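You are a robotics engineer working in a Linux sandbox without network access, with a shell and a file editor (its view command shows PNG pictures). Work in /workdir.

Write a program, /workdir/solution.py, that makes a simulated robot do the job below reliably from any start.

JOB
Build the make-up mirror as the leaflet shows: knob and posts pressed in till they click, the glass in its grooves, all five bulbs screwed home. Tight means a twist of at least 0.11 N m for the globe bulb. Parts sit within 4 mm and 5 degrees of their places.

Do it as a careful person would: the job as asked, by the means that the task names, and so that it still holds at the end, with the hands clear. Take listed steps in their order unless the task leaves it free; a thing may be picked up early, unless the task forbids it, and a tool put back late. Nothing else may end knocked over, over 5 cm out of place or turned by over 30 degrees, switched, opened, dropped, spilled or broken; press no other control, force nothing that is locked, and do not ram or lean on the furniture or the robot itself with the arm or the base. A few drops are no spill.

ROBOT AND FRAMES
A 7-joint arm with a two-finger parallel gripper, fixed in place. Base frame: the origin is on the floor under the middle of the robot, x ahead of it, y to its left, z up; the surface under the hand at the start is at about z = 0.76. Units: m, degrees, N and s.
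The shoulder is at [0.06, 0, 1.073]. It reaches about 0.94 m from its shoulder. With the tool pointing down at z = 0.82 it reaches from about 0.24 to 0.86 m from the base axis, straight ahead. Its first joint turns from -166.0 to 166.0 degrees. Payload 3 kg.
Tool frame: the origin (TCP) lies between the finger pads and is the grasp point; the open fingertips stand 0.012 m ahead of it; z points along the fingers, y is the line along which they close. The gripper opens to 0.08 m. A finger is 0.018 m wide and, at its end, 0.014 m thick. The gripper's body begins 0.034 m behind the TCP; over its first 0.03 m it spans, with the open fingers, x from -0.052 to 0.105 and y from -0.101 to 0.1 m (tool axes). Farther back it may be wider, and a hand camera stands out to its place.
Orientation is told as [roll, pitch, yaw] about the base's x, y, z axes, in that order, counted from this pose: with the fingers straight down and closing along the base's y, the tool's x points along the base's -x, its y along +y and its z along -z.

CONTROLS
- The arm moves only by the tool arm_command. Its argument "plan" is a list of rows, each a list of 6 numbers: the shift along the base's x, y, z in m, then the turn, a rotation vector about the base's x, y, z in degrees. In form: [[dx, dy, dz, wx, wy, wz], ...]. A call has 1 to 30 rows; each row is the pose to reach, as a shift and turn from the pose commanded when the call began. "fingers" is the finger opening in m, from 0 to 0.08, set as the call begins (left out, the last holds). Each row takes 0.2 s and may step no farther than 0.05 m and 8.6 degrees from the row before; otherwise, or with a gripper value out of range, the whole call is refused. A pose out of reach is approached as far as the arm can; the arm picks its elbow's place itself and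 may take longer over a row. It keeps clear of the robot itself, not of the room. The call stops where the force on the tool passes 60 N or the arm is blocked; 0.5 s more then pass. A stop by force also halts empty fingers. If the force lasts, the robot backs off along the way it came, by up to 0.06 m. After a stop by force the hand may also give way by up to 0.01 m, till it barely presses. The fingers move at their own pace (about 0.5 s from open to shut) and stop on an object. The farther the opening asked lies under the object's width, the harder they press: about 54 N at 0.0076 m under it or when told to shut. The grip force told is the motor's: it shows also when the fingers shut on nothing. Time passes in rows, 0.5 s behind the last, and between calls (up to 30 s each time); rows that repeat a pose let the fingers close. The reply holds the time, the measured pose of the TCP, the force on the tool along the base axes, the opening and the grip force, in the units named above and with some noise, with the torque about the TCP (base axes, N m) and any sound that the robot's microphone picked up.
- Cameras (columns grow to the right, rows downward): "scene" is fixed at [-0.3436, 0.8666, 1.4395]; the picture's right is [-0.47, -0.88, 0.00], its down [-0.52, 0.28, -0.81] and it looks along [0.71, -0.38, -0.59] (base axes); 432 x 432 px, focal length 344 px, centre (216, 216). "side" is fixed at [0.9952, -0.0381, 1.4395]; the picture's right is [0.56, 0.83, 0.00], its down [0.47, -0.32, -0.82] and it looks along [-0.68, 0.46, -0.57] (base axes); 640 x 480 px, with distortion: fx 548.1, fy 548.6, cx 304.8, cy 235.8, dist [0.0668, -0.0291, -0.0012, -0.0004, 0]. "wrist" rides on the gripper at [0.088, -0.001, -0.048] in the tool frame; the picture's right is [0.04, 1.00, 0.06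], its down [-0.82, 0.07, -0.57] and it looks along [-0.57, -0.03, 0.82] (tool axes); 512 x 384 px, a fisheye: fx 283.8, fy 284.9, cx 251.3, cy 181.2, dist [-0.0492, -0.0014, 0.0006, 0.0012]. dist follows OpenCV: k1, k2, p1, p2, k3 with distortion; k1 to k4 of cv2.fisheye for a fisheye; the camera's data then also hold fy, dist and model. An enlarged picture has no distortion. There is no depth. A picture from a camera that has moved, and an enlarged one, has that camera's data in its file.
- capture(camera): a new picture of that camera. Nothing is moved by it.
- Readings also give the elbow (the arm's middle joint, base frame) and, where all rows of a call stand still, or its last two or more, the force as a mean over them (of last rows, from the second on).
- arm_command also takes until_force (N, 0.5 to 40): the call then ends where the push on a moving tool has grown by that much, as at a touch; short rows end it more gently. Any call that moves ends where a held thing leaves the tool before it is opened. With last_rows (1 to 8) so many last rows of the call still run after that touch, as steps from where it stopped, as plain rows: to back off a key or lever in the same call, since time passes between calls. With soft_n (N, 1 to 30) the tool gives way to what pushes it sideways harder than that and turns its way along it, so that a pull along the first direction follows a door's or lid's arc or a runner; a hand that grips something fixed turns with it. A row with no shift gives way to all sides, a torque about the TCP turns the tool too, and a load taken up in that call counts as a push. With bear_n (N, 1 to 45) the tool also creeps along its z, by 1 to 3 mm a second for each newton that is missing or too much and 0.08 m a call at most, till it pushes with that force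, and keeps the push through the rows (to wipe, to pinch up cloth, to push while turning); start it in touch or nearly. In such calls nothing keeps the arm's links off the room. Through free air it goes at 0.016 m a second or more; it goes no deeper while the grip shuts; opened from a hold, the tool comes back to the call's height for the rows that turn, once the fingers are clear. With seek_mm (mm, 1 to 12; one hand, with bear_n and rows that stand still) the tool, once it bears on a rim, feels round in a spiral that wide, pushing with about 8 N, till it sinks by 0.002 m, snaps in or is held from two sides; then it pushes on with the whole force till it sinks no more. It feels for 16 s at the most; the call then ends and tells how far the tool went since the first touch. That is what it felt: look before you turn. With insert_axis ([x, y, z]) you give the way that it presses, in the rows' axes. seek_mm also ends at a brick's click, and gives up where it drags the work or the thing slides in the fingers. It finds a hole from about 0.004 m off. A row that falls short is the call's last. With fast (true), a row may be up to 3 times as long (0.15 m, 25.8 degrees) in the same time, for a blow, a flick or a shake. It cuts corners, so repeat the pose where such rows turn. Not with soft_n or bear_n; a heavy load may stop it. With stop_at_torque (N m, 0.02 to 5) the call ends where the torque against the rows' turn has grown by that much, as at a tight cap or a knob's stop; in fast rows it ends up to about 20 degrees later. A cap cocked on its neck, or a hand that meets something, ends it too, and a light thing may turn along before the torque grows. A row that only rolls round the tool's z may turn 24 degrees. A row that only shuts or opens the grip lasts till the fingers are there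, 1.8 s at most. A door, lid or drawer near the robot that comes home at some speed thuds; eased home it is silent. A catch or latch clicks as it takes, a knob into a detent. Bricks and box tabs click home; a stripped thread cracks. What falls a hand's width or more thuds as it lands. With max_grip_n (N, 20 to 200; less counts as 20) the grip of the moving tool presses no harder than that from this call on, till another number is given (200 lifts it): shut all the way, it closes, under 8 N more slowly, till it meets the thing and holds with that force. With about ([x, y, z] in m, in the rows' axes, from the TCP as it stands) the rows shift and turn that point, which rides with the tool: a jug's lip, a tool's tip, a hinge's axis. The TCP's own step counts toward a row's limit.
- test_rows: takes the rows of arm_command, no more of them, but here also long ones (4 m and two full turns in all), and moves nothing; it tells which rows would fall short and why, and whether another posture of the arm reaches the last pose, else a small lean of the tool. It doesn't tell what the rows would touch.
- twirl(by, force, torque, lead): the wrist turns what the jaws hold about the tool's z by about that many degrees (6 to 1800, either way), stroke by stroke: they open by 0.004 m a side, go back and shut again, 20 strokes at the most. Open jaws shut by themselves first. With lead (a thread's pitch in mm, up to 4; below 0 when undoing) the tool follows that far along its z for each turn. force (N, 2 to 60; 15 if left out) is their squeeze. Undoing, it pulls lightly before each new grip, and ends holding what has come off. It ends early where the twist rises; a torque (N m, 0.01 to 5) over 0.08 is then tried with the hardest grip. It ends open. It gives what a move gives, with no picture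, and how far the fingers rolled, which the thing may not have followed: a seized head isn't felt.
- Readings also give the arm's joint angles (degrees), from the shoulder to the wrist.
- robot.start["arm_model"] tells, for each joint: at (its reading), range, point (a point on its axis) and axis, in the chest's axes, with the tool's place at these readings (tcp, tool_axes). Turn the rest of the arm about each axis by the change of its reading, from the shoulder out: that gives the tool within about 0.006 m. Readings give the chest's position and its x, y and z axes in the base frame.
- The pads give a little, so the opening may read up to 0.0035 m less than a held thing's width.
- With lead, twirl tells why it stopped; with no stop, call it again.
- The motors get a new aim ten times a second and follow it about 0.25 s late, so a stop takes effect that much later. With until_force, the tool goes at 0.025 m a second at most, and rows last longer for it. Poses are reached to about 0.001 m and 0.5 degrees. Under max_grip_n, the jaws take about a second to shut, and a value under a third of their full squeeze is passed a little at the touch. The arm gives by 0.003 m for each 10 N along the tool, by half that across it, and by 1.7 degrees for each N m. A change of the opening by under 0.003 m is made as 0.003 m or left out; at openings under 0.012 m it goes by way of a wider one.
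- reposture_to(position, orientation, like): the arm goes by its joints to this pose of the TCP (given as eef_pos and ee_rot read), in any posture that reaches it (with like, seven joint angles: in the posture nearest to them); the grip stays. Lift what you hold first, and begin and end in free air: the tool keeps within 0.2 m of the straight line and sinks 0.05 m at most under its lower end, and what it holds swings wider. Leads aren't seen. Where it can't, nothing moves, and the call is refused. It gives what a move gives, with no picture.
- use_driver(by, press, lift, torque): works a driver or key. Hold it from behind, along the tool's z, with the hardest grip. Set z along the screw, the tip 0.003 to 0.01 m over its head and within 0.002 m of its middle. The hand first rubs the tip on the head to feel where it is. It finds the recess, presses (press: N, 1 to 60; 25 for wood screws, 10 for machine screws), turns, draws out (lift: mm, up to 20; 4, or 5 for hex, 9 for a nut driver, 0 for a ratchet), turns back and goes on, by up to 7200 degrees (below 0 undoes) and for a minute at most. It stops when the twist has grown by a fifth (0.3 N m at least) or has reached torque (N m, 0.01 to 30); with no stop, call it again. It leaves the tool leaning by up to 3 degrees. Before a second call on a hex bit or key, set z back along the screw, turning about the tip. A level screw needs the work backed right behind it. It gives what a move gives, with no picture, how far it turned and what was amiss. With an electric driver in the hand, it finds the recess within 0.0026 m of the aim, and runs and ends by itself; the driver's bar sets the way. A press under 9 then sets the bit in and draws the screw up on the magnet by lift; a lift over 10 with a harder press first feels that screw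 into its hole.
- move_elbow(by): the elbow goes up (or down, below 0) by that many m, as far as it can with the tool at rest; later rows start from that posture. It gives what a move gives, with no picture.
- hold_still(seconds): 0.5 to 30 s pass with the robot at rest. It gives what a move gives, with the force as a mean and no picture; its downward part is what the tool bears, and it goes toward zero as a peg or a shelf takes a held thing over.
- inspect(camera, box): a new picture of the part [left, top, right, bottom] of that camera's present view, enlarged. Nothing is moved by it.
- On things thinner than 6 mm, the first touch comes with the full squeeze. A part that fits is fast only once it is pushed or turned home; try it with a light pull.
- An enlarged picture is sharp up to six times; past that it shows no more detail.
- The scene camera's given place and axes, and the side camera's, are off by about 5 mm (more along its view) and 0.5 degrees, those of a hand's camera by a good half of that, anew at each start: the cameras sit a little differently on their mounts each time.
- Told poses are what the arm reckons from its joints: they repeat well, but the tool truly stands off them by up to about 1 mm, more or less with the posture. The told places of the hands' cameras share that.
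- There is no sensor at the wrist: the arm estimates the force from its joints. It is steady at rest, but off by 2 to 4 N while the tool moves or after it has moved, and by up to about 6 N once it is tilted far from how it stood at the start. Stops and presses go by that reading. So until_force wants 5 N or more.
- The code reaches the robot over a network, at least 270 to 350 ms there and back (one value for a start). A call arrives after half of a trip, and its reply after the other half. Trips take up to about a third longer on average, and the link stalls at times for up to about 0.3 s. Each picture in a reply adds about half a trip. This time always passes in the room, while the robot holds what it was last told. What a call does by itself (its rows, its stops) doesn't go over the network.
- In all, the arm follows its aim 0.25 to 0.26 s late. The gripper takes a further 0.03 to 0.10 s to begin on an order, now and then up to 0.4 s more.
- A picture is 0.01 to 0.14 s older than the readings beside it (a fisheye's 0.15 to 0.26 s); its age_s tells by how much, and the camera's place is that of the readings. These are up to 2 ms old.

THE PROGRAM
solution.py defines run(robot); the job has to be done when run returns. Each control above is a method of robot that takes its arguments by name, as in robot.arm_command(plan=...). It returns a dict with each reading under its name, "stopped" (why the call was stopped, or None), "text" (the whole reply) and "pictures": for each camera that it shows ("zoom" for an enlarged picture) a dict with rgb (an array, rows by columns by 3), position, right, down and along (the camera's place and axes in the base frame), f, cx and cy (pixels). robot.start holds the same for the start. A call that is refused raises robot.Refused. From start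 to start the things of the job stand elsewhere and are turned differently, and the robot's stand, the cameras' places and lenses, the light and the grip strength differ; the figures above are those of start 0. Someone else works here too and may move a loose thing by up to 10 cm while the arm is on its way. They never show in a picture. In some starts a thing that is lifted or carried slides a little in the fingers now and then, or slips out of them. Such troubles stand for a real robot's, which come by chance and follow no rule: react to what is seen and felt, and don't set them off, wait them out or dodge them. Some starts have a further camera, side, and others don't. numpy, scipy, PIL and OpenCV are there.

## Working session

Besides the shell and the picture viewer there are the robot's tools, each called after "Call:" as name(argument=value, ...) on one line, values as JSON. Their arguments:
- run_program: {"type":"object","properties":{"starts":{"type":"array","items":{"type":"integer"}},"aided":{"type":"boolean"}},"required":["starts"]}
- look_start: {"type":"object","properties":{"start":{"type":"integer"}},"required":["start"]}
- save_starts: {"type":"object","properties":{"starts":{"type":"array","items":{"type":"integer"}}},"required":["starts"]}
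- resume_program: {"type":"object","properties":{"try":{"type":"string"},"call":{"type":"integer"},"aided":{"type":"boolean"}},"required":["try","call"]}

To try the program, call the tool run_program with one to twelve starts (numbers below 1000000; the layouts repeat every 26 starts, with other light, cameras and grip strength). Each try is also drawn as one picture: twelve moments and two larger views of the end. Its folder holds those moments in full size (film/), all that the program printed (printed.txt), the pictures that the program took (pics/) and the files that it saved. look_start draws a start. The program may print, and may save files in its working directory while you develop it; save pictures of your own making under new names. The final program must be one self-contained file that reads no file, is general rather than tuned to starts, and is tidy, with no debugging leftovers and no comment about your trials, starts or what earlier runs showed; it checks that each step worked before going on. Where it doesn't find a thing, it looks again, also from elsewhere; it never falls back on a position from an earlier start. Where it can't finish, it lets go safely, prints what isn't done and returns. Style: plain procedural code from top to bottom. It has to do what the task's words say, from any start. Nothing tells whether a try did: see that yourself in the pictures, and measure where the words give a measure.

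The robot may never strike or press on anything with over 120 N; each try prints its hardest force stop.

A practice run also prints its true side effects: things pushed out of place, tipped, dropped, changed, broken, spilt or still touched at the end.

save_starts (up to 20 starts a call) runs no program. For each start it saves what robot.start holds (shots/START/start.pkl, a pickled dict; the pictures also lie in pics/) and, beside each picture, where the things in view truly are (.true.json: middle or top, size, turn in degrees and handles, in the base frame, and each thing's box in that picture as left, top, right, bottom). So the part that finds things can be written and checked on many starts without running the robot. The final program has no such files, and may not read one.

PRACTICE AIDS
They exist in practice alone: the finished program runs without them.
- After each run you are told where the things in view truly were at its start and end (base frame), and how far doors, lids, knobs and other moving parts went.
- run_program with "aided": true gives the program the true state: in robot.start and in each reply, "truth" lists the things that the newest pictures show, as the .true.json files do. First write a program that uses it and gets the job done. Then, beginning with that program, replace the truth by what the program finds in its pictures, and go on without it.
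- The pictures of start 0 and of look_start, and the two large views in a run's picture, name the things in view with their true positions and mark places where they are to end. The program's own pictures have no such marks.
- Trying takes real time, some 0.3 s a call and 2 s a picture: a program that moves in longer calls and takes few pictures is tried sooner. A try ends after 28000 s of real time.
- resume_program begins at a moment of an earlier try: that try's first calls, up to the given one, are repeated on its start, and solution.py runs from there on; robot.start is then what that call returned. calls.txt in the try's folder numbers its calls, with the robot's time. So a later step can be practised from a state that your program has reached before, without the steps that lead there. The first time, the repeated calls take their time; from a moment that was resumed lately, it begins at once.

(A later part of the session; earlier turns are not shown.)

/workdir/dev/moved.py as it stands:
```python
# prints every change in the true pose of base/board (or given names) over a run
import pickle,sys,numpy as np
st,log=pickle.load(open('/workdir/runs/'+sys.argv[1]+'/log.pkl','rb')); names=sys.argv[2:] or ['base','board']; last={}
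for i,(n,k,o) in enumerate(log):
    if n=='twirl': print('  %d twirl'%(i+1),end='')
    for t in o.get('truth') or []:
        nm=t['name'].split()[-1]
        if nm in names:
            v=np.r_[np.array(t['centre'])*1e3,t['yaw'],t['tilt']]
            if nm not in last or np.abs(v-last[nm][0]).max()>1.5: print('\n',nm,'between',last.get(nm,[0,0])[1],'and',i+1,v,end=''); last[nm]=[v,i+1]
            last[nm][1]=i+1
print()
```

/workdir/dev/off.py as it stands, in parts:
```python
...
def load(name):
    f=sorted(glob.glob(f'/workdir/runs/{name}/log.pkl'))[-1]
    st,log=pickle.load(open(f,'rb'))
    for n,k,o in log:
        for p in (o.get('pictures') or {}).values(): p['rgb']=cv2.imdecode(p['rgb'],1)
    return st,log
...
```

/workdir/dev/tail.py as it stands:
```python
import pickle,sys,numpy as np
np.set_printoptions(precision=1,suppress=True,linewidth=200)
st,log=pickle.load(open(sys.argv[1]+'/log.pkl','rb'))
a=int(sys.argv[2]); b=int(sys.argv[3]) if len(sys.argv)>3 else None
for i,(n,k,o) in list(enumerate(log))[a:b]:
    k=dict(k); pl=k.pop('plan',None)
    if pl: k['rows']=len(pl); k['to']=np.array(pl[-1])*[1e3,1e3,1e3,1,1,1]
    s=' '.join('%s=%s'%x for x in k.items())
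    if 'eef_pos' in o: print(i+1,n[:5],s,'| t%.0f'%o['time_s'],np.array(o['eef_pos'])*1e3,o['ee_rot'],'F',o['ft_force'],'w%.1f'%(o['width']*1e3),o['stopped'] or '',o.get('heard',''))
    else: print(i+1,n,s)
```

Call:
run_program(starts=[5,13,3], aided=true)

```text
start 5: the program ran to its end; ended at 748 s after 346 calls; force stops 0; side effects: none; picture: runs/025_start5/film.png
truly, at the start (base frame, m): mirror base middle [0.297, 0.646, 0.787], turned -44.0 degrees; mirror glass middle [0.032, 0.754, 0.827], turned -92.0 degrees; bulb rail middle [0.382, 0.363, 0.785], turned -44.0 degrees; dimmer knob middle [-0.002, 0.706, 0.776], turned 67.0 degrees; grooved post middle [0.194, 0.791, 0.845], turned 46.0 degrees; grooved post middle [0.446, 0.546, 0.845], turned 136.0 degrees; globe bulb middle [0.599, 0.254, 0.775], turned -129.0 degrees; globe bulb middle [0.457, 0.369, 0.781], turned -139.0 degrees; globe bulb middle [0.212, 0.563, 0.781], turned -42.0 degrees; globe bulb middle [0.527, 0.582, 0.775], turned -162.0 degrees; globe bulb middle [0.468, 0.665, 0.775], turned 118.0 degrees; teal work board middle [0.264, 0.611, 0.775], turned -44.0 degrees
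truly, at the end (base frame, m): mirror base middle [0.298, 0.646, 0.787], turned -44.0 degrees; mirror glass middle [0.104, 0.512, 0.767], turned 136.0 degrees; bulb rail middle [0.382, 0.363, 0.785], turned -44.0 degrees; dimmer knob middle [0.276, 0.624, 0.805], turned 81.0 degrees; grooved post middle [0.194, 0.791, 0.845], turned 46.0 degrees; grooved post middle [0.446, 0.546, 0.845], turned 136.0 degrees; globe bulb middle [0.599, 0.254, 0.775], turned -129.0 degrees; globe bulb middle [0.457, 0.369, 0.781], turned -139.0 degrees; globe bulb middle [0.212, 0.563, 0.781], turned -42.0 degrees; globe bulb middle [0.527, 0.582, 0.775], turned -162.0 degrees; globe bulb middle [0.468, 0.665, 0.775], turned 118.0 degrees; teal work board middle [0.264, 0.611, 0.775], turned -44.0 degrees
truly, parts that move: upper vanity chest drawer slides from 0 (shut) to 150 (open) mm: 0 at the start, 0 to 0 on the way, 0 at the end; lower vanity chest drawer slides from 0 (shut) to 150 (open) mm: 0 at the start, 0 to 0 on the way, 0 at the end; swing mirror turns from -15 (shut) to 18 (open) degrees: 0 at the start, 0 to 0 on the way, 0 at the end
b0.70 b0.68 b0.67 b0.64 /0.34 == survey: call 294, t 600, real 738
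Trouble: 'glass'
Traceback (most recent call last):
  File "solution.py", line 1688, in run
    build()
    ~~~~~^^
  File "solution.py", line 1627, in build
    clip_glass()
    ~~~~~~~~~~^^
  File "solution.py", line 1556, in clip_glass
    pick_up('glass', clips)
    ~~~~~~~^^^^^^^^^^^^^^^^
  File "solution.py", line 1286, in pick_up
    take_hold(name, seat)
    ~~~~~~~~~^^^^^^^^^^^^
  File "solution.py", line 1225, in take_hold
    face(name, turn(40 * EZ) @ grasp_for(name, seat)[1])
                               ~~~~~~~~~^^^^^^^^^^^^
  File "solution.py", line 1201, in grasp_for
    cost, grasp = best_grasp(name, seat)
                  ~~~~~~~~~~^^^^^^^^^^^^
  File "solution.py", line 1180, in best_grasp
    grasps = sorted(grasps_of(name), key=lambda grasp: grasp[0])
                    ~~~~~~~~~^^^^^^
  File "solution.py", line 1143, in grasps_of
    kind, part = kind_of(name), PLACE[name]
                                ~~~~~^^^^^^
KeyError: 'glass'

== TROUBLE: call 294, t 600, real 738
   mirror (0.1 0.2 0.0 | -0.0 -0.0 -0.0) 0.63
g0.24 g0.23 g0.22 g0.21 g0.21 g0.21 g0.20 g0.20 g0.18 g0.18 g0.17 g0.17 g0.17 g0.16 g0.16 g0.16 g0.14 g0.14 g0.14 g0.14 g0.13 g0.12 g0.11 g0.10 r0.59 /0.48 p0.68 p0.67 /0.20 b0.79 b0.72 b0.72 b0.66 b0.61 /0.33 == survey: call 340, t 702, real 850
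Trouble: 'glass'
Traceback (most recent call last):
  File "solution.py", line 1688, in run
    build()
    ~~~~~^^
  File "solution.py", line 1627, in build
    clip_glass()
    ~~~~~~~~~~^^
  File "solution.py", line 1556, in clip_glass
    pick_up('glass', clips)
    ~~~~~~~^^^^^^^^^^^^^^^^
  File "solution.py", line 1286, in pick_up
    take_hold(name, seat)
    ~~~~~~~~~^^^^^^^^^^^^
  File "solution.py", line 1225, in take_hold
    face(name, turn(40 * EZ) @ grasp_for(name, seat)[1])
                               ~~~~~~~~~^^^^^^^^^^^^
  File "solution.py", line 1201, in grasp_for
    cost, grasp = best_grasp(name, seat)
                  ~~~~~~~~~~^^^^^^^^^^^^
  File "solution.py", line 1180, in best_grasp
    grasps = sorted(grasps_of(name), key=lambda grasp: grasp[0])
                    ~~~~~~~~~^^^^^^
  File "solution.py", line 1143, in grasps_of
    kind, part = kind_of(name), PLACE[name]
                                ~~~~~^^^^^^
KeyError: 'glass'

== TROUBLE: call 340, t 702, real 850
Not done: post 1, post 2, glass, rail, bulb 1, bulb 2, bulb 3, bulb 4, bulb 5
== end: call 346, t 748, real 872

start 13: the program ran to its end; ended at 2208 s after 900 calls; force stops 0; side effects: none; picture: runs/025_start13/film.png
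truly, at the start (base frame, m): mirror base middle [0.22, 0.635, 0.79], turned -44.0 degrees; mirror glass middle [-0.028, 0.752, 0.83], turned 48.0 degrees; bulb rail middle [0.303, 0.357, 0.788], turned -44.0 degrees; dimmer knob middle [-0.003, 0.65, 0.78], turned 128.0 degrees; grooved post middle [0.119, 0.779, 0.847], turned 136.0 degrees; grooved post middle [0.366, 0.537, 0.847], turned -134.0 degrees; globe bulb middle [0.385, 0.334, 0.784], turned -159.0 degrees; globe bulb middle [0.367, 0.424, 0.801], turned -44.0 degrees; globe bulb middle [0.16, 0.529, 0.784], turned -7.0 degrees; globe bulb middle [0.501, 0.381, 0.784], turned 39.0 degrees; globe bulb middle [0.477, 0.547, 0.78], turned 129.0 degrees; teal work board middle [0.187, 0.601, 0.779], turned -44.0 degrees; remover pad middle [0.24, 0.697, 0.771], its own corners [[0.253, 0.72, 0.771], [0.218, 0.71, 0.771], [0.227, 0.675, 0.771], [0.263, 0.684, 0.771]], 100% lying open
truly, at the end (base frame, m): mirror base middle [0.215, 0.628, 0.79], turned -45.0 degrees; mirror glass middle [0.23, 0.642, 0.858], turned 135.0 degrees; bulb rail middle [0.229, 0.643, 0.938], turned 135.0 degrees; dimmer knob middle [0.194, 0.607, 0.808], turned 67.0 degrees; grooved post middle [0.166, 0.705, 0.855], turned 136.0 degrees; grooved post middle [0.293, 0.58, 0.855], turned 135.0 degrees; globe bulb middle [0.269, 0.603, 0.97], turned -76.0 degrees; globe bulb middle [0.149, 0.722, 0.97], turned -73.0 degrees; globe bulb middle [0.189, 0.682, 0.97], turned 151.0 degrees; globe bulb middle [0.31, 0.334, 0.784], turned 32.0 degrees; globe bulb middle [0.229, 0.643, 0.97], turned 100.0 degrees; teal work board middle [0.174, 0.591, 0.779], turned -46.0 degrees; remover pad middle [0.231, 0.685, 0.771], its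 own corners [[0.245, 0.707, 0.771], [0.209, 0.699, 0.771], [0.217, 0.663, 0.771], [0.253, 0.672, 0.771]], 100% lying open; face wash tube cap middle [0.578, 0.344, 0.796], turned 133.0 degrees; face wash tube middle [0.637, 0.398, 0.781], turned 133.0 degrees; lipstick stand middle [0.601, 0.668, 0.78], turned 85.0 degrees
truly, parts that move: upper vanity chest drawer slides from 0 (shut) to 150 (open) mm: 0 at the start, 0 to 0 on the way, 0 at the end; lower vanity chest drawer slides from 0 (shut) to 150 (open) mm: 0 at the start, 0 to 0 on the way, 0 at the end; swing mirror turns from -15 (shut) to 18 (open) degrees: 0 at the start, 0 to 0 on the way, 0 at the end
  3.6]
== bulb 3 held: call 584, t 1574, real 1994
   seat: rail (0.2 0.0 0.2 | -0.0 0.0 -0.1) 0.94
   in hand bulb 3 (0.7 -0.1 0.7 | -0.8 3.7 -0.1) 0.82 truth-est [ 0.2 -0.2  0.2] tilt 5/4
   rail (0.1 -0.0 0.2 | -0.0 0.0 0.1) 0.89
   felt (0, 0) (-0.2 -0.2 1.2 | -0.1 0.2 0.2) [-1.6 -1.4  7.3]
   seat: rail (0.1 0.1 -0.2 | -0.0 0.0 -0.0) 0.82
   offset bulb 3 (-1.1 -0.6 -1.1 | -0.1 -0.7 0.3) 0.83 truth-est [ 1.4 -0.   1.9] tilt 0/1
== bulb 3 in socket: call 609, t 1619, real 2035
   twirl 1080 0.06 z 983.5 [-2.8  1.1  3.2] the twist at the wrist rose to the torque asked for {'fingers rolled': 811.0}
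   twirl 30 0.14 z 983.5 [-0.1  1.1  2. ] the twist at the wrist rose to the torque asked for {'fingers rolled': 17.0}
   rail (0.7 -0.2 -0.3 | -0.0 0.0 -0.4) 0.75
   offset bulb 3 (3.1 2.7 0.7 | 8.3 0.0 5.7) 0.36 truth-est [-6.2 -1.7 -1. ] tilt 0/7
== bulb 3 fast: call 616, t 1707, real 2137
   grasp bulb 4 7.4 (365.0 8.9 25.7 | 23.7 2.3 -107.7)
   locate bulb 4 (365.9 11.3 17.8 | 73.0 -13.4 -113.7) change (1.3 1.3 -0.5 | -9.1 4.0 -10.7) 0.90
   grasp bulb 4 7.0 (366.4 7.4 23.8 | 33.1 4.1 -98.3)
   locate bulb 4 (365.9 11.1 17.6 | 70.9 -13.0 -114.8) change (0.2 0.1 0.2 | 0.5 -2.3 -1.2) 0.88
   gripped 32.3 of 33.4 off [ 0.05 -0.33 -0.03] [-0.3 -0.3  4.1]
== bulb 4 held: call 636, t 1761, real 2172
   seat: rail (10.3 4.2 0.0 | -0.0 0.0 0.5) 0.31
Trouble: the mirror is not where it was
== TROUBLE: call 645, t 1774, real 2190
   mirror (2.3 -0.6 0.0 | -0.0 0.0 0.8) 0.32
== survey: call 691, t 1848, real 2264
   seat: rail (-1.2 16.4 -0.0 | -0.0 0.0 13.7) 0.14
Trouble: the mirror is not where it was
== TROUBLE: call 699, t 1867, real 2284
   mirror (25.6 19.4 0.0 | -0.0 0.0 2.5) 0.29
Trouble: the mirror is not to be seen
== TROUBLE: call 746, t 1943, real 2353
   mirror (-48.7 16.8 0.0 | -0.0 0.0 1.8) 0.27
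Trouble: the mirror is not to be seen
== TROUBLE: call 792, t 2019, real 2423
   mirror (23.7 33.1 0.0 | -0.0 0.0 -11.5) 0.21
Trouble: the mirror is not to be seen
== TROUBLE: call 838, t 2097, real 2492
   mirror (25.1 18.1 0.0 | -0.0 0.0 0.9) 0.25
Trouble: the mirror is not to be seen
== TROUBLE: call 885, t 2175, real 2562
   setting aside bulb 4 (345.6 21.1 17.6 | 73.5 -11.8 -112.7) to (148.6 -160.0 17.0 | 73.7 -11.9 -112.8)
   travel: room 16.7 wanted 19.4
   in hand bulb 4 (0.7 0.6 3.3 | 1.9 -6.9 1.2) 0.47 truth-est [ 4.7 -6.9 -9.2] tilt 60/64
While withdrawing: the bulb has slipped out of the fingers
Not done: bulb 4
== end: call 900, t 2208, real 2590

start 3: the program ran to its end; ended at 1886 s after 842 calls; force stops 0; side effects: none; picture: runs/025_start3/film.png
truly, at the start (base frame, m): mirror base middle [0.242, 0.6, 0.784], turned -44.0 degrees; mirror glass middle [-0.003, 0.722, 0.824], turned -110.0 degrees; bulb rail middle [0.327, 0.321, 0.782], turned -44.0 degrees; dimmer knob middle [0.047, 0.624, 0.773], turned 16.0 degrees; grooved post middle [0.139, 0.744, 0.841], turned 136.0 degrees; grooved post middle [0.39, 0.502, 0.841], turned -44.0 degrees; globe bulb middle [0.502, 0.3, 0.776], turned -48.0 degrees; globe bulb middle [0.392, 0.389, 0.794], turned -44.0 degrees; globe bulb middle [0.095, 0.537, 0.778], turned -172.0 degrees; globe bulb middle [0.554, 0.354, 0.776], turned -70.0 degrees; globe bulb middle [0.411, 0.633, 0.772], turned -8.0 degrees; teal work board middle [0.209, 0.565, 0.773], turned -44.0 degrees
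truly, at the end (base frame, m): mirror base middle [0.243, 0.6, 0.784], turned -44.0 degrees; mirror glass middle [0.258, 0.615, 0.852], turned -44.0 degrees; bulb rail middle [0.256, 0.615, 0.933], turned 136.0 degrees; dimmer knob middle [0.222, 0.578, 0.802], turned -52.0 degrees; grooved post middle [0.193, 0.677, 0.849], turned 136.0 degrees; grooved post middle [0.321, 0.552, 0.849], turned -44.0 degrees; globe bulb middle [0.337, 0.536, 0.972], turned -37.0 degrees; globe bulb middle [0.175, 0.693, 0.965], turned 167.0 degrees; globe bulb middle [0.216, 0.654, 0.965], turned 142.0 degrees; globe bulb middle [0.297, 0.575, 0.965], turned 95.0 degrees; globe bulb middle [0.256, 0.615, 0.965], turned 26.0 degrees
truly, parts that move: upper vanity chest drawer slides from 0 (shut) to 150 (open) mm: 0 at the start, 0 to 0 on the way, 0 at the end; lower vanity chest drawer slides from 0 (shut) to 150 (open) mm: 0 at the start, 0 to 0 on the way, 0 at the end; swing mirror turns from -15 (shut) to 18 (open) degrees: 0 at the start, 0 to 0 on the way, 0 at the end
-0.1  0.3  0.2] tilt 0/1
== bulb 5 in socket: call 542, t 1298, real 1348
   twirl 1080 0.06 z 979.8 [ 0.1 -0.9  0.3] None {'fingers rolled': 910.0}
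   twirl 540 0.06 z 979.8 [0.9 0.  1.2] the twist at the wrist rose to the torque asked for {'fingers rolled': 2.0}
   twirl 30 0.14 z 979.7 [-0.8 -1.6 -0.3] the twist at the wrist rose to the torque asked for {'fingers rolled': 2.0}
   rail (-0.1 -0.6 0.2 | 0.0 0.0 -0.4) 0.87
   offset bulb 5 (1.4 -0.1 1.8 | 0.6 0.5 -1.3) 0.71 truth-est [-0.2  1.5 -1.5] tilt 0/1
== bulb 5 fast: call 550, t 1402, real 1456
   grasp bulb 3 4.3 (383.1 -40.6 20.2 | -0.5 -9.9 176.9)
   locate bulb 3 (383.9 -40.1 17.8 | -5.3 -62.0 178.8) change (-0.7 -0.5 0.1 | 1.7 2.1 -0.2) 0.90
   grasp bulb 3 4.3 (383.4 -40.1 20.7 | -0.9 -9.9 175.1)
   locate bulb 3 (384.0 -40.0 17.9 | -5.6 -61.7 178.6) change (-0.2 -0.1 -0.0 | 0.2 -0.3 -0.0) 0.91
   gripped 32.5 of 33.4 off [-0.32 -0.07 -0.1 ] [ 2.  -0.8  2.2]
== bulb 3 held: call 564, t 1433, real 1476
   seat: rail (4.8 0.5 0.3 | 0.0 0.0 -0.7) 0.65
   in hand bulb 3 (0.6 0.3 -0.3 | 0.3 -1.6 5.7) 0.78 truth-est [ 0.1  0.5 -0. ] tilt 1/1
   rail (5.0 3.6 -0.6 | 0.0 0.0 -3.0) 0.51
   felt (0, 0) (0.0 0.0 6.7 | -0.5 0.6 -1.7) [-0.6 -0.9  0.2]
   felt (0, 1.5) (-2.1 0.2 4.6 | -0.5 0.7 -1.8) [ 0.3 -0.4 -0.5]
   felt (0, -1.5) (1.6 -0.2 7.0 | -0.5 0.6 -1.7) [ 1.9  0.  -1.6]
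   felt (1.5, 0) (0.2 1.3 6.8 | -0.5 0.6 -1.7) [0.4 0.4 0.1]
   felt (-1.5, 0) (-1.1 -1.4 5.5 | -0.5 0.6 -1.7) [ 1.  -0.6 -0.6]
   felt (0, 3) (-3.1 1.0 0.7 | -0.6 0.6 -1.8) [ 1.7  0.3 -0.6]
   seat: rail (2.9 3.6 0.0 | 0.0 0.0 -3.1) 0.68
   offset bulb 3 (-0.2 0.7 0.3 | -7.5 7.4 -13.1) 0.03 truth-est [22.6 -9.8  0.9] tilt 0/14
Trouble: the bulb is not to be seen in its seat
== TROUBLE: call 596, t 1483, real 1527
   mirror (19.2 8.2 0.0 | 0.0 0.0 -8.8) 0.35
b0.45 /0.33 == survey: call 641, t 1549, real 1583
Trouble: there is no room to grip the bulb
== TROUBLE: call 641, t 1549, real 1585
   mirror (-2.2 0.2 0.0 | 0.0 0.0 -14.5) 0.28
Trouble: the mirror is not to be seen
== TROUBLE: call 690, t 1637, real 1644
   mirror (-3.3 0.6 0.0 | 0.0 0.0 -14.4) 0.28
Trouble: the mirror is not to be seen
== TROUBLE: call 738, t 1712, real 1694
   mirror (-3.2 -0.2 0.0 | 0.0 0.0 -14.4) 0.29
Trouble: the mirror is not to be seen
== TROUBLE: call 785, t 1786, real 1742
   mirror (-3.0 0.3 0.0 | 0.0 0.0 -14.2) 0.29
Trouble: the mirror is not to be seen
== TROUBLE: call 833, t 1862, real 1791
Not done: bulb 3
== end: call 842, t 1885, real 1803
```

```bash
cd /workdir && head -24 runs/025_start5/printed.txt | cut -c1-170; echo; grep -n "rail\|felt\|Troub\|fast\|offset" runs/025_start3/printed.txt | sed -n '16,62p' | cut -c1-130
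```

```text
   base 0.68 (np.float64(1.0048184881399536), array([ 2.64, -0.54,  0.14, -0.4 , -0.05, -0.23]))
g0.71 /0.31 p0.62 p0.58 /0.28    calibrate 0.73 1.0057243966601974 [ 1.16 -0.42  5.26  0.01  0.06 -0.21] [297.33 645.39 766.61]
g0.77 /0.29 r0.61 /0.49 p0.69 p0.67 /0.24 b0.80 b0.74 b0.72 b0.68 b0.66 /0.34 k0.76 /0.21 == survey: call 62, t 128, real 202
   setting aside glass (-264.1 -106.0 -0.6 | -0.0 0.0 132.2) to (-44.7 -172.9 0.0 | -0.0 0.0 -0.0)
   grasp glass 1.8 (-254.7 -116.4 108.4 | -0.0 0.0 132.2)
   locate glass (-264.2 -106.5 -1.0 | -0.0 0.0 132.2) change (-0.3 0.5 -0.4 | 0.0 0.0 0.0) 0.92
   grasp glass 1.8 (-273.6 -96.2 108.0 | -0.0 0.0 -47.8)
   locate glass (-264.2 -106.5 -1.0 | -0.0 0.0 132.2) change (-0.0 -0.0 0.0 | 0.0 0.0 0.0) 0.85
   gripped 3.8 of 3.8 off [0.21 0.1  0.2 ] [-1.2  1.4  1. ]
   in hand glass (-0.1 0.1 0.2 | 0.0 0.0 0.1) 0.89 truth-est [ 0.3 -0.1  0.7] tilt 0/0
   lowered glass miss [0.17 0.39 0.  ] (-0.2 0.4 -0.6 | 0.1 0.0 -0.2) [ 0.   0.9 -1. ] 
   locate glass (-45.1 -172.3 -0.7 | 0.1 0.0 -0.2) change (-0.2 0.2 -0.0 | -0.0 0.0 0.1) 0.40
== glass aside: call 97, t 218, real 287
   grasp knob 4.7 (-255.1 -164.6 15.9 | -0.0 0.0 104.8)
   locate knob (-255.4 -164.7 0.0 | -0.0 0.0 -0.2) change (-0.3 -0.1 0.1 | -0.0 -0.0 0.0) 0.81
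   grasp knob 4.6 (-255.4 -164.7 16.0 | -0.0 0.0 104.8)
   locate knob (-255.4 -164.7 -0.3 | -0.0 0.0 -0.2) change (-0.1 0.0 -0.4 | -0.0 -0.0 0.0) 0.81
   gripped 23.2 of 24.7 off [ 0.08 -0.12  0.04] [-1.9  1.9  1.7]
== knob held: call 110, t 247, real 312
   seat: base (0.1 0.4 -0.2 | -0.0 0.0 -0.1) 0.82
   in hand knob (0.9 -0.2 -0.4 | -0.1 -0.1 -0.0) 0.68 truth-est [-0.4  0.4 -0. ] tilt 0/0
   lowered knob miss [-0.25  0.27  0.  ] (0.1 -0.2 0.5 | -0.0 0.1 0.1) [-1.6  0.5  1.3] 
   pressed [ 0.3  0.2 -1.4] [-2.1 -3.3 10.8] snap
   offset knob (-0.1 -0.2 0.1 | -0.0 -0.2 -0.0) 0.81 truth-est [-0.3  1.1  0.1] tilt 0/0

84:   locate rail (256.4 -143.8 0.2 | -0.0 0.0 0.0) change (0.1 0.2 -0.3 | -0.0 0.0 0.0) 0.85
86:== rail held: call 345, t 694, real 797
89:   in hand rail (-0.3 0.6 0.4 | 0.1 0.4 -0.0) 0.84 truth-est [-0.5 -0.4  0.2] tilt 0/0
90:   lowered rail miss [ 0.11 -0.15  0.  ] (0.5 -0.9 -0.1 | -0.0 0.4 0.1) [ 1.  -1.4  1.3] 
92:   offset rail (-1.1 1.3 -0.0 | -0.1 -0.3 0.0) 0.86 truth-est [ 0.5 -0.6  0.3] tilt 0/0
93:== rail fast: call 367, t 728, real 856
100:   seat: rail (-1.1 1.3 -0.0 | -0.0 -0.0 -0.0) 0.77
102:   rail (-0.1 -0.1 -0.2 | 0.0 -0.0 0.0) 0.78
103:   felt (0, 0) (0.1 0.0 -0.8 | -0.3 -0.1 0.1) [-0.3 -0.1 -0.2]
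104:   seat: rail (0.1 -0.8 0.2 | -0.0 -0.0 -0.1) 0.81
105:   offset bulb 2 (0.5 0.6 1.2 | -0.4 0.3 0.0) 0.91 truth-est [-0.5  0.2  0.3] tilt 0/0
109:   rail (0.6 0.6 -0.2 | -0.0 0.0 0.1) 0.79
110:   offset bulb 2 (-0.1 -0.1 0.3 | 0.3 -0.5 0.0) 0.85 truth-est [ 0.6  0.5 -0.1] tilt 0/1
111:== bulb 2 fast: call 413, t 892, real 1004
118:   seat: rail (0.2 0.1 -0.0 | -0.0 -0.0 -0.1) 0.85
120:   rail (-0.2 0.2 0.1 | -0.0 -0.0 0.1) 0.74
121:   felt (0, 0) (0.3 0.0 0.3 | -0.2 0.1 0.1) [2.2 1.4 0.4]
122:   seat: rail (0.2 -0.5 0.1 | -0.0 -0.0 -0.0) 0.84
123:   offset bulb 1 (0.4 0.4 1.5 | -0.3 0.3 0.0) 0.91 truth-est [-0.7  0.6 -0.1] tilt 0/0
127:   rail (-0.4 0.2 -0.0 | -0.0 0.0 0.1) 0.79
128:   offset bulb 1 (-0.1 -0.0 0.0 | 0.3 -0.6 0.0) 0.84 truth-est [-0.1  0.3  0.3] tilt 0/1
129:== bulb 1 fast: call 456, t 1049, real 1144
136:   seat: rail (0.2 -0.0 -0.1 | -0.0 0.0 0.0) 0.86
138:   rail (-0.2 0.5 -0.0 | 0.0 -0.0 -0.0) 0.79
139:   felt (0, 0) (0.8 -0.0 1.3 | -0.0 -0.1 0.2) [ 0.5  1.1 -3.7]
140:   seat: rail (0.7 -1.0 0.2 | 0.0 -0.0 0.0) 0.88
141:   offset bulb 4 (0.5 0.5 1.2 | -0.3 0.3 -0.0) 0.91 truth-est [-0.4 -0.1  0.2] tilt 0/0
145:   rail (-1.1 0.1 -0.1 | 0.0 0.0 0.2) 0.80
146:   offset bulb 4 (-0.1 -0.1 0.4 | 0.3 -0.5 -0.0) 0.84 truth-est [ 0.1  0.2 -0.2] tilt 0/1
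147:== bulb 4 fast: call 505, t 1228, real 1294
154:   seat: rail (0.2 0.1 0.1 | 0.0 0.0 0.0) 0.84
156:   rail (-0.1 0.2 -0.4 | 0.0 0.0 0.1) 0.85
157:   felt (0, 0) (0.0 -0.2 0.2 | 0.1 0.0 0.1) [-0.3  0.9 -0.1]
158:   seat: rail (0.7 -0.1 0.0 | 0.0 0.0 -0.1) 0.79
159:   offset bulb 5 (0.7 0.4 1.2 | -0.3 0.5 -0.2) 0.91 truth-est [-0.1  0.3  0.2] tilt 0/1
164:   rail (-0.1 -0.6 0.2 | 0.0 0.0 -0.4) 0.87
165:   offset bulb 5 (1.4 -0.1 1.8 | 0.6 0.5 -1.3) 0.71 truth-est [-0.2  1.5 -1.5] tilt 0/1
166:== bulb 5 fast: call 550, t 1402, real 1456
173:   seat: rail (4.8 0.5 0.3 | 0.0 0.0 -0.7) 0.65
175:   rail (5.0 3.6 -0.6 | 0.0 0.0 -3.0) 0.51
176:   felt (0, 0) (0.0 0.0 6.7 | -0.5 0.6 -1.7) [-0.6 -0.9  0.2]
177:   felt (0, 1.5) (-2.1 0.2 4.6 | -0.5 0.7 -1.8) [ 0.3 -0.4 -0.5]
178:   felt (0, -1.5) (1.6 -0.2 7.0 | -0.5 0.6 -1.7) [ 1.9  0.  -1.6]
179:   felt (1.5, 0) (0.2 1.3 6.8 | -0.5 0.6 -1.7) [0.4 0.4 0.1]
180:   felt (-1.5, 0) (-1.1 -1.4 5.5 | -0.5 0.6 -1.7) [ 1.  -0.6 -0.6]
181:   felt (0, 3) (-3.1 1.0 0.7 | -0.6 0.6 -1.8) [ 1.7  0.3 -0.6]
182:   seat: rail (2.9 3.6 0.0 | 0.0 0.0 -3.1) 0.68
```

```bash
cd /workdir && grep -v "grasp\|locate\|gripped\|twirl\|held:\|in socket" runs/025_start13/printed.txt | sed -n '8,95p' | cut -c1-140
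```

```text
   offset knob (-0.0 0.1 0.8 | -0.1 -0.2 -0.0) 0.77 truth-est [-0.4  0.5 -0.3] tilt 0/0
== knob fast: call 101, t 228, real 302
   seat: base (-0.5 0.6 -0.1 | -0.0 -0.0 0.1) 0.84
   in hand post 2 (0.6 0.0 -0.3 | 0.1 -0.3 -0.1) 0.83 truth-est [-0.1 -0.7  0.3] tilt 0/0
   lowered post 2 miss [-0.19  0.19  0.  ] (0.5 0.2 1.1 | 0.0 -0.2 0.2) [-1.4  0.2  3.2] 
   pressed [-0.2  0.5 -1.1] [-3.  -4.4 20.1] snap
   offset post 2 (-0.3 0.4 -0.4 | -0.0 0.1 0.1) 0.84 truth-est [0.7 0.2 0.7] tilt 0/0
== post 2 fast: call 140, t 314, real 409
Trouble: the post is stuck
== TROUBLE: call 155, t 363, real 470
   clips (-274.8 -38.7 -0.0 | 0.0 -0.0 -0.0) 0.61
   in hand glass (0.1 0.1 -0.7 | 0.1 -0.0 -0.1) 0.86 truth-est [-0.   0.5  1.4] tilt 0/0
   lowered glass miss [-0.08 -0.22  0.  ] (0.8 0.2 -0.9 | 0.4 -0.2 -0.1) [-2.   0.4  1.9] 
== glass clipped: call 189, t 416, real 536
   rocking [-15.79  15.32   0.09]
   free after 19
   in hand post 1 (1.3 -2.9 -0.6 | -0.9 -0.5 -0.0) 0.47 truth-est [  0.7  -1.2 -11.4] tilt 1/1
== rocked: call 225, t 604, real 948
   mirror (4.4 -1.5 0.0 | -0.0 0.0 0.1) 0.64
   seat: base (-0.5 0.2 -0.1 | -0.0 0.0 -0.1) 0.84
   in hand post 1 (-1.0 2.2 -12.0 | 0.6 0.3 -0.1) 0.64 truth-est [ 0.1  0.  -2.1] tilt 1/1
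   lowered post 1 miss [0.35 0.29 0.  ] (-0.2 0.0 4.1 | -0.1 -0.2 -0.1) [-1.1  0.2  3.6] 
Trouble: the post did not go all the way down
== TROUBLE: call 286, t 729, real 1120
   mirror (0.7 -0.2 0.0 | -0.0 0.0 0.1) 0.64
g0.72 /0.28 r0.60 /0.48 b0.82 b0.79 b0.70 b0.69 b0.66 /0.41 == survey: call 332, t 802, real 1251
   seat: base (-0.6 0.1 -0.1 | -0.0 0.0 -0.0) 0.84
   in hand post 1 (-0.0 8.1 -7.3 | 3.4 0.2 0.1) 0.80 truth-est [ 0.2 -0.3  0.5] tilt 3/3
   lowered post 1 miss [ 0.28 -0.04  0.  ] (-0.1 -0.0 1.3 | 0.1 0.1 0.1) [ 0.  -0.1  4.6] 
   pressed [ 0.2  0.1 -1.6] [-1.2 -1.8 16.5] snap
   offset post 1 (-0.1 0.3 0.2 | 0.0 -0.0 0.2) 0.84 truth-est [-0.3 -0.7  0.1] tilt 0/0
== post 1 fast: call 355, t 868, real 1310
   seat: post 1 (0.3 0.1 -0.0 | 0.1 -0.1 0.4) 0.85
   seat: post 2 (0.3 -0.7 -0.1 | 0.2 0.0 0.6) 0.74
   in hand glass (0.5 -0.5 -2.2 | -0.3 -0.7 -0.0) 0.86 truth-est [ 0.7 -0.4  3.3] tilt 0/1
   lowered glass miss [ 0.1  -0.21  0.  ] (0.0 0.1 -2.7 | 0.1 -0.1 -0.1) [-1.6  0.5  0.5] 
   offset glass (0.6 -0.3 0.2 | -0.3 0.0 0.1) 0.77 truth-est [ 0.2  0.6 -0. ] tilt 0/0
== glass fast: call 396, t 952, real 1419
   seat: post 1 (0.0 0.7 0.0 | 0.1 -0.2 0.1) 0.81
   seat: post 2 (0.2 0.7 0.0 | 0.1 -0.1 0.2) 0.68
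   in hand rail (0.1 0.5 -0.7 | 0.2 0.2 0.1) 0.84 truth-est [0.5 0.3 0.4] tilt 0/0
   lowered rail miss [-0.35  0.69  0.  ] (-0.4 -0.2 -0.7 | 0.1 0.0 -0.3) [-1.3 -0.5  3.7] 
   pressed [ 0.1  0.2 -0.1] [-2.  -1.7 18.8] 
   offset rail (0.4 0.2 -0.5 | 0.1 -0.2 0.1) 0.90 truth-est [ 0.3 -0.1  0. ] tilt 0/0
== rail fast: call 432, t 1031, real 1515
   seat: rail (0.0 0.5 0.1 | -0.0 -0.0 0.1) 0.87
   in hand bulb 2 (-0.8 0.7 -0.2 | 0.2 -2.6 -0.0) 0.87 truth-est [ 0.6 -0.7 -0.4] tilt 2/2
   rail (-0.3 -0.0 -0.1 | 0.0 -0.0 0.0) 0.87
   felt (0, 0) (0.3 -0.4 0.8 | 0.2 0.0 -0.0) [0.  0.8 4.2]
   seat: rail (0.2 -0.1 0.4 | -0.0 -0.0 0.0) 0.88
   offset bulb 2 (0.4 0.3 0.8 | -0.5 0.5 -0.0) 0.95 truth-est [-0.1 -0.1 -0. ] tilt 0/1
   rail (-1.1 0.3 0.3 | -0.0 -0.0 -0.1) 0.93
   offset bulb 2 (0.3 -0.1 0.6 | 0.5 0.5 -0.0) 0.89 truth-est [ 0.6 -0.  -0.9] tilt 0/1
== bulb 2 fast: call 479, t 1195, real 1659
   seat: rail (0.6 0.3 0.1 | -0.0 -0.0 -0.1) 0.86
   in hand bulb 1 (1.7 0.4 -0.0 | 0.4 4.4 3.6) 0.83 truth-est [0.6 0.1 0. ] tilt 3/5
   rail (-0.3 -0.5 0.1 | -0.0 -0.0 0.1) 0.85
   felt (0, 0) (-0.1 -0.7 0.6 | 0.1 0.2 0.2) [0.  0.1 4. ]
   seat: rail (1.4 0.2 0.2 | -0.0 -0.0 -0.0) 0.93
   offset bulb 1 (0.2 -0.3 0.7 | -0.4 0.6 0.0) 0.94 truth-est [0.4 0.1 0.1] tilt 0/1
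   rail (-0.0 0.4 0.3 | -0.0 -0.0 -0.1) 0.90
   offset bulb 1 (0.3 -0.2 0.7 | 0.6 0.4 -0.0) 0.89 truth-est [-0.3  0.6 -1. ] tilt 0/1
== bulb 1 fast: call 526, t 1359, real 1801
   seat: rail (0.6 -0.4 -0.0 | 0.0 -0.0 -0.0) 0.83
   in hand bulb 5 (0.5 0.3 -0.1 | 0.7 -1.0 1.0) 0.86 truth-est [ 0.2  0.6 -0.2] tilt 2/1
   rail (-0.2 0.1 -0.1 | -0.0 -0.0 -0.1) 0.85
   felt (0, 0) (-0.1 -0.0 0.4 | -0.1 -0.2 -0.3) [-1.9 -1.3  8.3]
   seat: rail (-0.2 0.6 0.1 | -0.0 -0.0 -0.3) 0.90
   offset bulb 5 (0.4 -0.1 0.8 | -0.4 0.7 -0.0) 0.92 truth-est [0.2 0.6 0. ] tilt 0/1
   rail (-0.2 -0.9 0.3 | -0.0 -0.0 0.6) 0.91
   offset bulb 5 (0.2 -0.2 0.7 | 0.6 0.3 0.0) 0.88 truth-est [-0.1 -0.1 -1. ] tilt 0/1
== bulb 5 fast: call 570, t 1540, real 1970
   seat: rail (0.2 0.0 0.2 | -0.0 0.0 -0.1) 0.94
   in hand bulb 3 (0.7 -0.1 0.7 | -0.8 3.7 -0.1) 0.82 truth-est [ 0.2 -0.2  0.2] tilt 5/4
   rail (0.1 -0.0 0.2 | -0.0 0.0 0.1) 0.89
   felt (0, 0) (-0.2 -0.2 1.2 | -0.1 0.2 0.2) [-1.6 -1.4  7.3]
   seat: rail (0.1 0.1 -0.2 | -0.0 0.0 -0.0) 0.82
   offset bulb 3 (-1.1 -0.6 -1.1 | -0.1 -0.7 0.3) 0.83 truth-est [ 1.4 -0.   1.9] tilt 0/1
   rail (0.7 -0.2 -0.3 | -0.0 0.0 -0.4) 0.75
   offset bulb 3 (3.1 2.7 0.7 | 8.3 0.0 5.7) 0.36 truth-est [-6.2 -1.7 -1. ] tilt 0/7
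== bulb 3 fast: call 616, t 1707, real 2137
   seat: rail (10.3 4.2 0.0 | -0.0 0.0 0.5) 0.31
Trouble: the mirror is not where it was
== TROUBLE: call 645, t 1774, real 2190
   mirror (2.3 -0.6 0.0 | -0.0 0.0 0.8) 0.32
== survey: call 691, t 1848, real 2264
   seat: rail (-1.2 16.4 -0.0 | -0.0 0.0 13.7) 0.14
Trouble: the mirror is not where it was
```

```bash
cd /workdir && cat > dev/slide.py <<'E'
# true position of the held thing in the tool frame over a run: python dev/slide.py RUN [min_change_mm]
import pickle,sys,numpy as np
from scipy.spatial.transform import Rotation as R
np.set_printoptions(precision=1,suppress=True,linewidth=200)
for run in sys.argv[2:]:
    st,log=pickle.load(open('/workdir/runs/'+run+'/log.pkl','rb')); last=None; held=False
    for i,(n,k,o) in enumerate(log):
        if 'eef_pos' in o:
            p=np.array(o['eef_pos']); A=R.from_euler('xyz',o['ee_rot'],degrees=True).as_matrix()@np.diag([-1,1,-1]); t=o['time_s']; w=o['width']
            if 'fingers' in k: held=k['fingers']==0; last=None
            if o['stopped'] and 'asked' not in o['stopped']: print(run,i+1,'STOP',o['stopped'][:150],o.get('heard',''))
            elif o.get('heard') and 'snap' not in str(o['heard']): print(run,i+1,'HEARD',o['heard'])
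        if held and o.get('pictures'):
            T=[u for u in o.get('truth') or [] if u['name'].split()[-1] in ('bulb','post','glass','rail','knob')]
            if not T: continue
            u=min(T,key=lambda u:np.linalg.norm(u['centre']-p)); v=(u['centre']-p)@A*1e3
            if np.linalg.norm(v)>95: continue
            if last is None: last=(v,t,i+1,u['name'])
            elif np.linalg.norm(v-last[0])>float(sys.argv[1]):
                print(run,u['name'].split()[-1],'calls %d-%d t %.0f-%.0f'%(last[2],i+1,last[1],t),'moved',v-last[0],'w %.1f'%(w*1e3)); last=(v,t,i+1,u['name'])
            else: last=(last[0],t,i+1,u['name'])
E
python dev/slide.py 1.6 025_start13 025_start3 025_start5 019_start0 019_start1 019_start2 019_start4; python dev/moved.py 025_start5 glass; python dev/tail.py runs/025_start5 86 100 | cut -c1-200
```

```text
025_start13 post calls 257-261 t 645-658 moved [-1.7 -0.2  2.1] w 18.2
025_start13 post calls 318-323 t 773-788 moved [-0.5  0.3  2.1] w 18.1
025_start13 post calls 323-325 t 788-791 moved [-3.8  0.2  2.3] w 17.9
025_start13 bulb calls 649-651 t 1787-1789 moved [-0.3  0.6  3.2] w 32.2
025_start13 bulb calls 676-681 t 1818-1833 moved [-1.3 -1.1  0.4] w 32.1
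025_start13 bulb calls 720-722 t 1900-1902 moved [ 0.8  1.5 -0.2] w 32.1
025_start13 bulb calls 752-754 t 1961-1962 moved [-1.2 -0.7  1.1] w 32.1
025_start13 bulb calls 792-797 t 2019-2036 moved [0.4 0.2 2. ] w 32.1
025_start13 bulb calls 821-823 t 2064-2066 moved [-0.7 -1.4 -0.8] w 32.1
025_start13 bulb calls 823-828 t 2066-2081 moved [0.  1.1 1.3] w 32.1
025_start13 bulb calls 832-835 t 2087-2092 moved [0.7 0.2 3.3] w 30.9
025_start13 895 STOP stopped in row 2: the held thing left the tool; the commanded pose is now the measured one 
019_start4 bulb calls 244-246 t 522-527 moved [ 0.2 -1.6  1. ] w 33.4
019_start4 bulb calls 301-303 t 707-710 moved [-0.3  1.2  4.3] w 33.2
019_start4 bulb calls 313-316 t 720-732 moved [-0.6 -1.4  1. ] w 33.2
019_start4 bulb calls 329-331 t 770-776 moved [ 0.5 -0.8  1.3] w 33.2
019_start4 bulb calls 331-339 t 776-792 moved [-0.4  1.6 -0.2] w 33.2
019_start4 bulb calls 361-364 t 816-827 moved [ 0.1 -0.9 -1.4] w 33.2
019_start4 bulb calls 377-379 t 863-869 moved [-2.2  0.2  0.6] w 33.2
019_start4 bulb calls 414-419 t 1020-1034 moved [-0.9  0.8  1.1] w 33.4
019_start4 bulb calls 429-431 t 1044-1047 moved [1.  1.5 0.4] w 33.4
019_start4 bulb calls 439-441 t 1056-1058 moved [ 1.3 -0.4 -1.5] w 33.4
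019_start4 bulb calls 441-444 t 1058-1070 moved [-0.8 -2.5  0.1] w 33.4
019_start4 bulb calls 444-446 t 1070-1073 moved [ 1.2 -0.3  1.4] w 33.2
019_start4 bulb calls 452-454 t 1082-1102 moved [-1.7  0.3  0.8] w 33.2
019_start4 bulb calls 493-496 t 1262-1271 moved [-0.1 -2.2  1.4] w 33.4

 glass between 0 and 1 [ 32. 754. 827. -92.   0.]
 glass between 79 and 80 [ 33. 753. 851. -92.   0.]
 glass between 80 and 81 [ 33. 753. 867. -92.   0.]
 glass between 81 and 82 [ 32. 753. 919. -92.   0.]
 glass between 82 and 83 [129. 573. 918. 150.   0.]
 glass between 83 and 84 [143. 552. 918. 136.   0.]
 glass between 85 and 86 [144. 552. 844. 136.   0.]
 glass between 89 and 90 [144. 552. 838. 136.   0.]
 glass between 90 and 91 [144. 552. 831. 136.   0.]
 glass between 91 and 92 [144. 552. 827. 136.   0.]
 glass between 92 and 93 [140. 548. 827. 136.   5.]
 glass between 93 and 94 [104. 512. 767. 136.  94.]
87 inspect camera=wrist box=[74, 44, 414, 384]
88 inspect camera=wrist box=[77, 0, 365, 288]
89 inspect camera=wrist box=[178, 0, 286, 108]
90 arm_c rows=1 to=[ 0.  -0.1 -5.2 -0.1  0.  -0.2] | t211 [153.8 542.2 886.5] [-0.2, -0.1, 135.6] F [-1.9, 1.0, -0.7] w3.8  
91 arm_c until_force=6 rows=2 to=[ 0.  -0.1 -7.1 -0.   0.   0.1] | t213 [153.9 542.  878.8] [-0.2, -0.1, 135.6] F [0.1, 0.4, -0.9] w3.8  
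92 arm_c until_force=6 rows=5 to=[ 0.   0.  -8.6  0.   0.   0. ] | t214 [153.9 542.  875.6] [-0.2, -0.1, 135.6] F [0.0, 0.9, -1.0] w3.8 stopped in row 5: the force on the tool changed by as much as wa
93 arm_c fingers=0.023844604365644735 max_grip_n=200 rows=1 to=[0. 0. 0. 0. 0. 0.] | t216 [154.  542.  875.7] [-0.2, -0.1, 135.6] F [-0.1, 0.8, 0.5] w23.8  
94 arm_c rows=6 to=[-0.1 -0.2 45.   0.   0.   0. ] | t218 [153.5 541.2 920.6] [-0.2, -0.1, 135.6] F [-2.3, 1.0, -3.5] w23.8  
95 inspect camera=wrist box=[71, 36, 411, 376]
96 inspect camera=wrist box=[144, 0, 308, 163]
97 inspect camera=wrist box=[190, 0, 274, 83]
98 arm_c fingers=0.08 max_grip_n=200 rows=1 to=[0. 0. 0. 0. 0. 0.] | t224 [153.5 541.2 920.4] [-0.2, -0.1, 135.6] F [-2.3, 1.0, -3.5] w79.8  
99 arm_c rows=2 to=[ 0.   0.  46.1  0.   0.   0. ] | t226 [153.4 541.2 966.3] [-0.2, -0.1, 135.6] F [-1.7, 1.0, -1.1] w79.8  
100 arm_c rows=9 to=[-148.5  153.6    0.1   -0.2    0.1  -35. ] | t228 [  5.3 695.6 966.2] [-0.1, 0.2, 100.9] F [0.2, 1.5, 0.0] w79.8  
```

```bash
cd /workdir && sed -i "s/if held and o.get('pictures'):/if held and 'eef_pos' in o:/; s/if np.linalg.norm(v-last\[0\])>float(sys.argv\[1\]):/if np.linalg.norm(v-last[0])>float(sys.argv[1]) and u['name']==last[3]:/; s/else: last=(last\[0\],t,i+1,u\['name'\])/else: last=(v,t,i+1,u['name'])/; s/'w %.1f'%(w\*1e3))/'w %.1f'%(w*1e3),'down',-A[2],n,len(k.get('plan',[])),k.get('until_force',''))/" dev/slide.py && python dev/slide.py 1.9 025_start13 025_start3 025_start5 019_start0 019_start1 019_start2 019_start3 019_start4 | cut -c1-150
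```

```text
025_start13 post calls 203-204 t 466-473 moved [-0.2 -4.9  0.7] w 19.6 down [ 0.  -0.4  0.9] arm_command 30 
025_start13 post calls 204-205 t 473-480 moved [-0.2  6.2  1. ] w 18.5 down [ 0. -0.  1.] arm_command 30 
025_start13 post calls 205-206 t 480-487 moved [-0.2 -4.2  0.6] w 19.0 down [ 0.  -0.4  0.9] arm_command 30 
025_start13 post calls 206-207 t 487-494 moved [0.8 3.4 0.5] w 18.5 down [ 0. -0.  1.] arm_command 30 
025_start13 post calls 207-208 t 494-500 moved [-0.6 -3.6 -0. ] w 19.0 down [ 0.  -0.4  0.9] arm_command 30 
025_start13 post calls 208-209 t 500-507 moved [0.7 4.1 1.3] w 18.5 down [-0. -0.  1.] arm_command 30 
025_start13 post calls 209-210 t 507-514 moved [-0.1 -4.  -0.2] w 19.0 down [ 0.  -0.4  0.9] arm_command 30 
025_start13 post calls 210-211 t 514-521 moved [0.9 3.9 1.3] w 18.5 down [ 0. -0.  1.] arm_command 30 
025_start13 post calls 211-212 t 521-528 moved [-1.4 -4.1 -0.5] w 18.9 down [ 0.  -0.4  0.9] arm_command 30 
025_start13 post calls 212-213 t 528-535 moved [0.9 4.5 0.7] w 18.5 down [ 0. -0.  1.] arm_command 30 
025_start13 post calls 213-214 t 535-542 moved [-0.  -5.6  1.2] w 19.0 down [ 0.  -0.4  0.9] arm_command 30 
025_start13 post calls 214-215 t 542-549 moved [-0.2  5.2  0.3] w 18.3 down [ 0. -0.  1.] arm_command 30 
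025_start13 post calls 215-216 t 549-556 moved [-0.4 -5.8  1.3] w 18.9 down [ 0.  -0.4  0.9] arm_command 30 
025_start13 post calls 216-217 t 556-563 moved [1.1 6.1 0.7] w 18.3 down [ 0. -0.  1.] arm_command 30 
025_start13 post calls 217-218 t 563-570 moved [ 0.2 -6.6  0.4] w 19.0 down [ 0.  -0.4  0.9] arm_command 30 
025_start13 post calls 218-219 t 570-576 moved [0.2 6.7 1.4] w 18.3 down [ 0. -0.  1.] arm_command 30 
025_start13 post calls 219-220 t 576-583 moved [-0.3 -5.5  0.8] w 18.6 down [-0.  -0.4  0.9] arm_command 30 
025_start13 post calls 220-221 t 583-590 moved [1.1 4.9 0.7] w 18.2 down [ 0. -0.  1.] arm_command 30 
025_start13 post calls 221-222 t 590-597 moved [-1.  -4.2  1.2] w 18.3 down [ 0.  -0.4  0.9] arm_command 30 
025_start13 post calls 222-223 t 597-604 moved [ 0.8  3.5 -0.8] w 18.2 down [ 0. -0.  1.] arm_command 30 
025_start13 post calls 258-259 t 653-656 moved [-2.2 -0.3  2.9] w 18.2 down [-0.3 -0.   1. ] arm_command 14 
025_start13 post calls 319-320 t 782-785 moved [-1.2 -0.   1.8] w 18.1 down [-0.3  0.   1. ] arm_command 14 
025_start13 post calls 322-324 t 788-791 moved [-3.8  0.2  2.3] w 17.9 down [-0.3  0.   1. ] arm_command 5 
025_start13 bulb calls 648-650 t 1787-1789 moved [-0.8  0.3  1.8] w 32.2 down [0.2 0.  1. ] arm_command 2 
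025_start13 bulb calls 675-677 t 1818-1826 moved [-1.5 -0.3  1.3] w 32.1 down [-0.1  0.2  1. ] arm_command 20 
025_start13 bulb calls 831-833 t 2087-2090 moved [0.3 0.7 3.6] w 30.9 down [-0.3 -0.   1. ] arm_command 7 
025_start13 895 STOP stopped in row 2: the held thing left the tool; the commanded pose is now the measured one 
025_start13 bulb calls 893-895 t 2198-2200 moved [36.4 13.2 27.8] w 15.0 down [-0.6  0.2  0.8] arm_command 2 
019_start3 72 STOP stopped in row 3: it sank and bears again, or is held from two sides; the commanded pose is now the measured one 
019_start4 bulb calls 239-240 t 516-521 moved [-1.5  1.1 -0.3] w 33.4 down [-0.  0.  1.] arm_command 20 
019_start4 bulb calls 300-302 t 707-710 moved [-0.3  1.2  2.5] w 33.2 down [ 0.2 -0.   1. ] arm_command 7 
019_start4 bulb calls 337-338 t 787-792 moved [0. 2. 0.] w 33.2 down [0.2 0.  1. ] arm_command 18 
019_start4 bulb calls 371-373 t 839-862 moved [-2.1  0.4  0.6] w 33.2 down [0. 0. 1.] arm_command 20 
019_start4 bulb calls 410-411 t 1016-1020 moved [ 0.5 -1.5  1.8] w 33.4 down [-0.  0.  1.] arm_command 17 
019_start4 bulb calls 440-442 t 1058-1066 moved [-1.9 -3.  -0. ] w 33.4 down [-0.1  0.2  1. ] arm_command 20 
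019_start4 bulb calls 442-443 t 1066-1070 moved [ 1.9 -0.5 -1. ] w 33.4 down [-0.3  0.   1. ] arm_command 14 
019_start4 bulb calls 489-490 t 1256-1262 moved [-1.1  2.2  1.2] w 33.4 down [-0. -0.  1.] arm_command 19 
019_start4 bulb calls 490-494 t 1262-1269 moved [-0.2 -2.5  1.1] w 33.4 down [ 0.9 -0.2  0.3] arm_command 20 
```

```bash
cd /workdir && ls runs/025_start13/*glass*.jpg runs/019_start0/*glass*.jpg
```

```text
runs/019_start0/f020_glass_86.jpg
runs/019_start0/f021_glass_87.jpg
runs/019_start0/f024_glass_90.jpg
runs/019_start0/f025_glass_81.jpg
runs/025_start13/f017_glass_87.jpg
runs/025_start13/f018_glass_87.jpg
runs/025_start13/f020_glass_85.jpg
runs/025_start13/f021_glass_83.jpg
runs/025_start13/f032_glass_86.jpg
runs/025_start13/f033_glass_86.jpg
runs/025_start13/f036_glass_85.jpg
runs/025_start13/f037_glass_76.jpg
```

```bash
cd /workdir && python -c "
import cv2,numpy as np
a=[cv2.imread(f) for f in ('runs/025_start13/f036_glass_85.jpg','runs/019_start0/f025_glass_81.jpg')]
cv2.imwrite('tmp/m.png',cv2.resize(np.vstack(a),None,fx=.85,fy=.85))"
```

```text
(no output)
```

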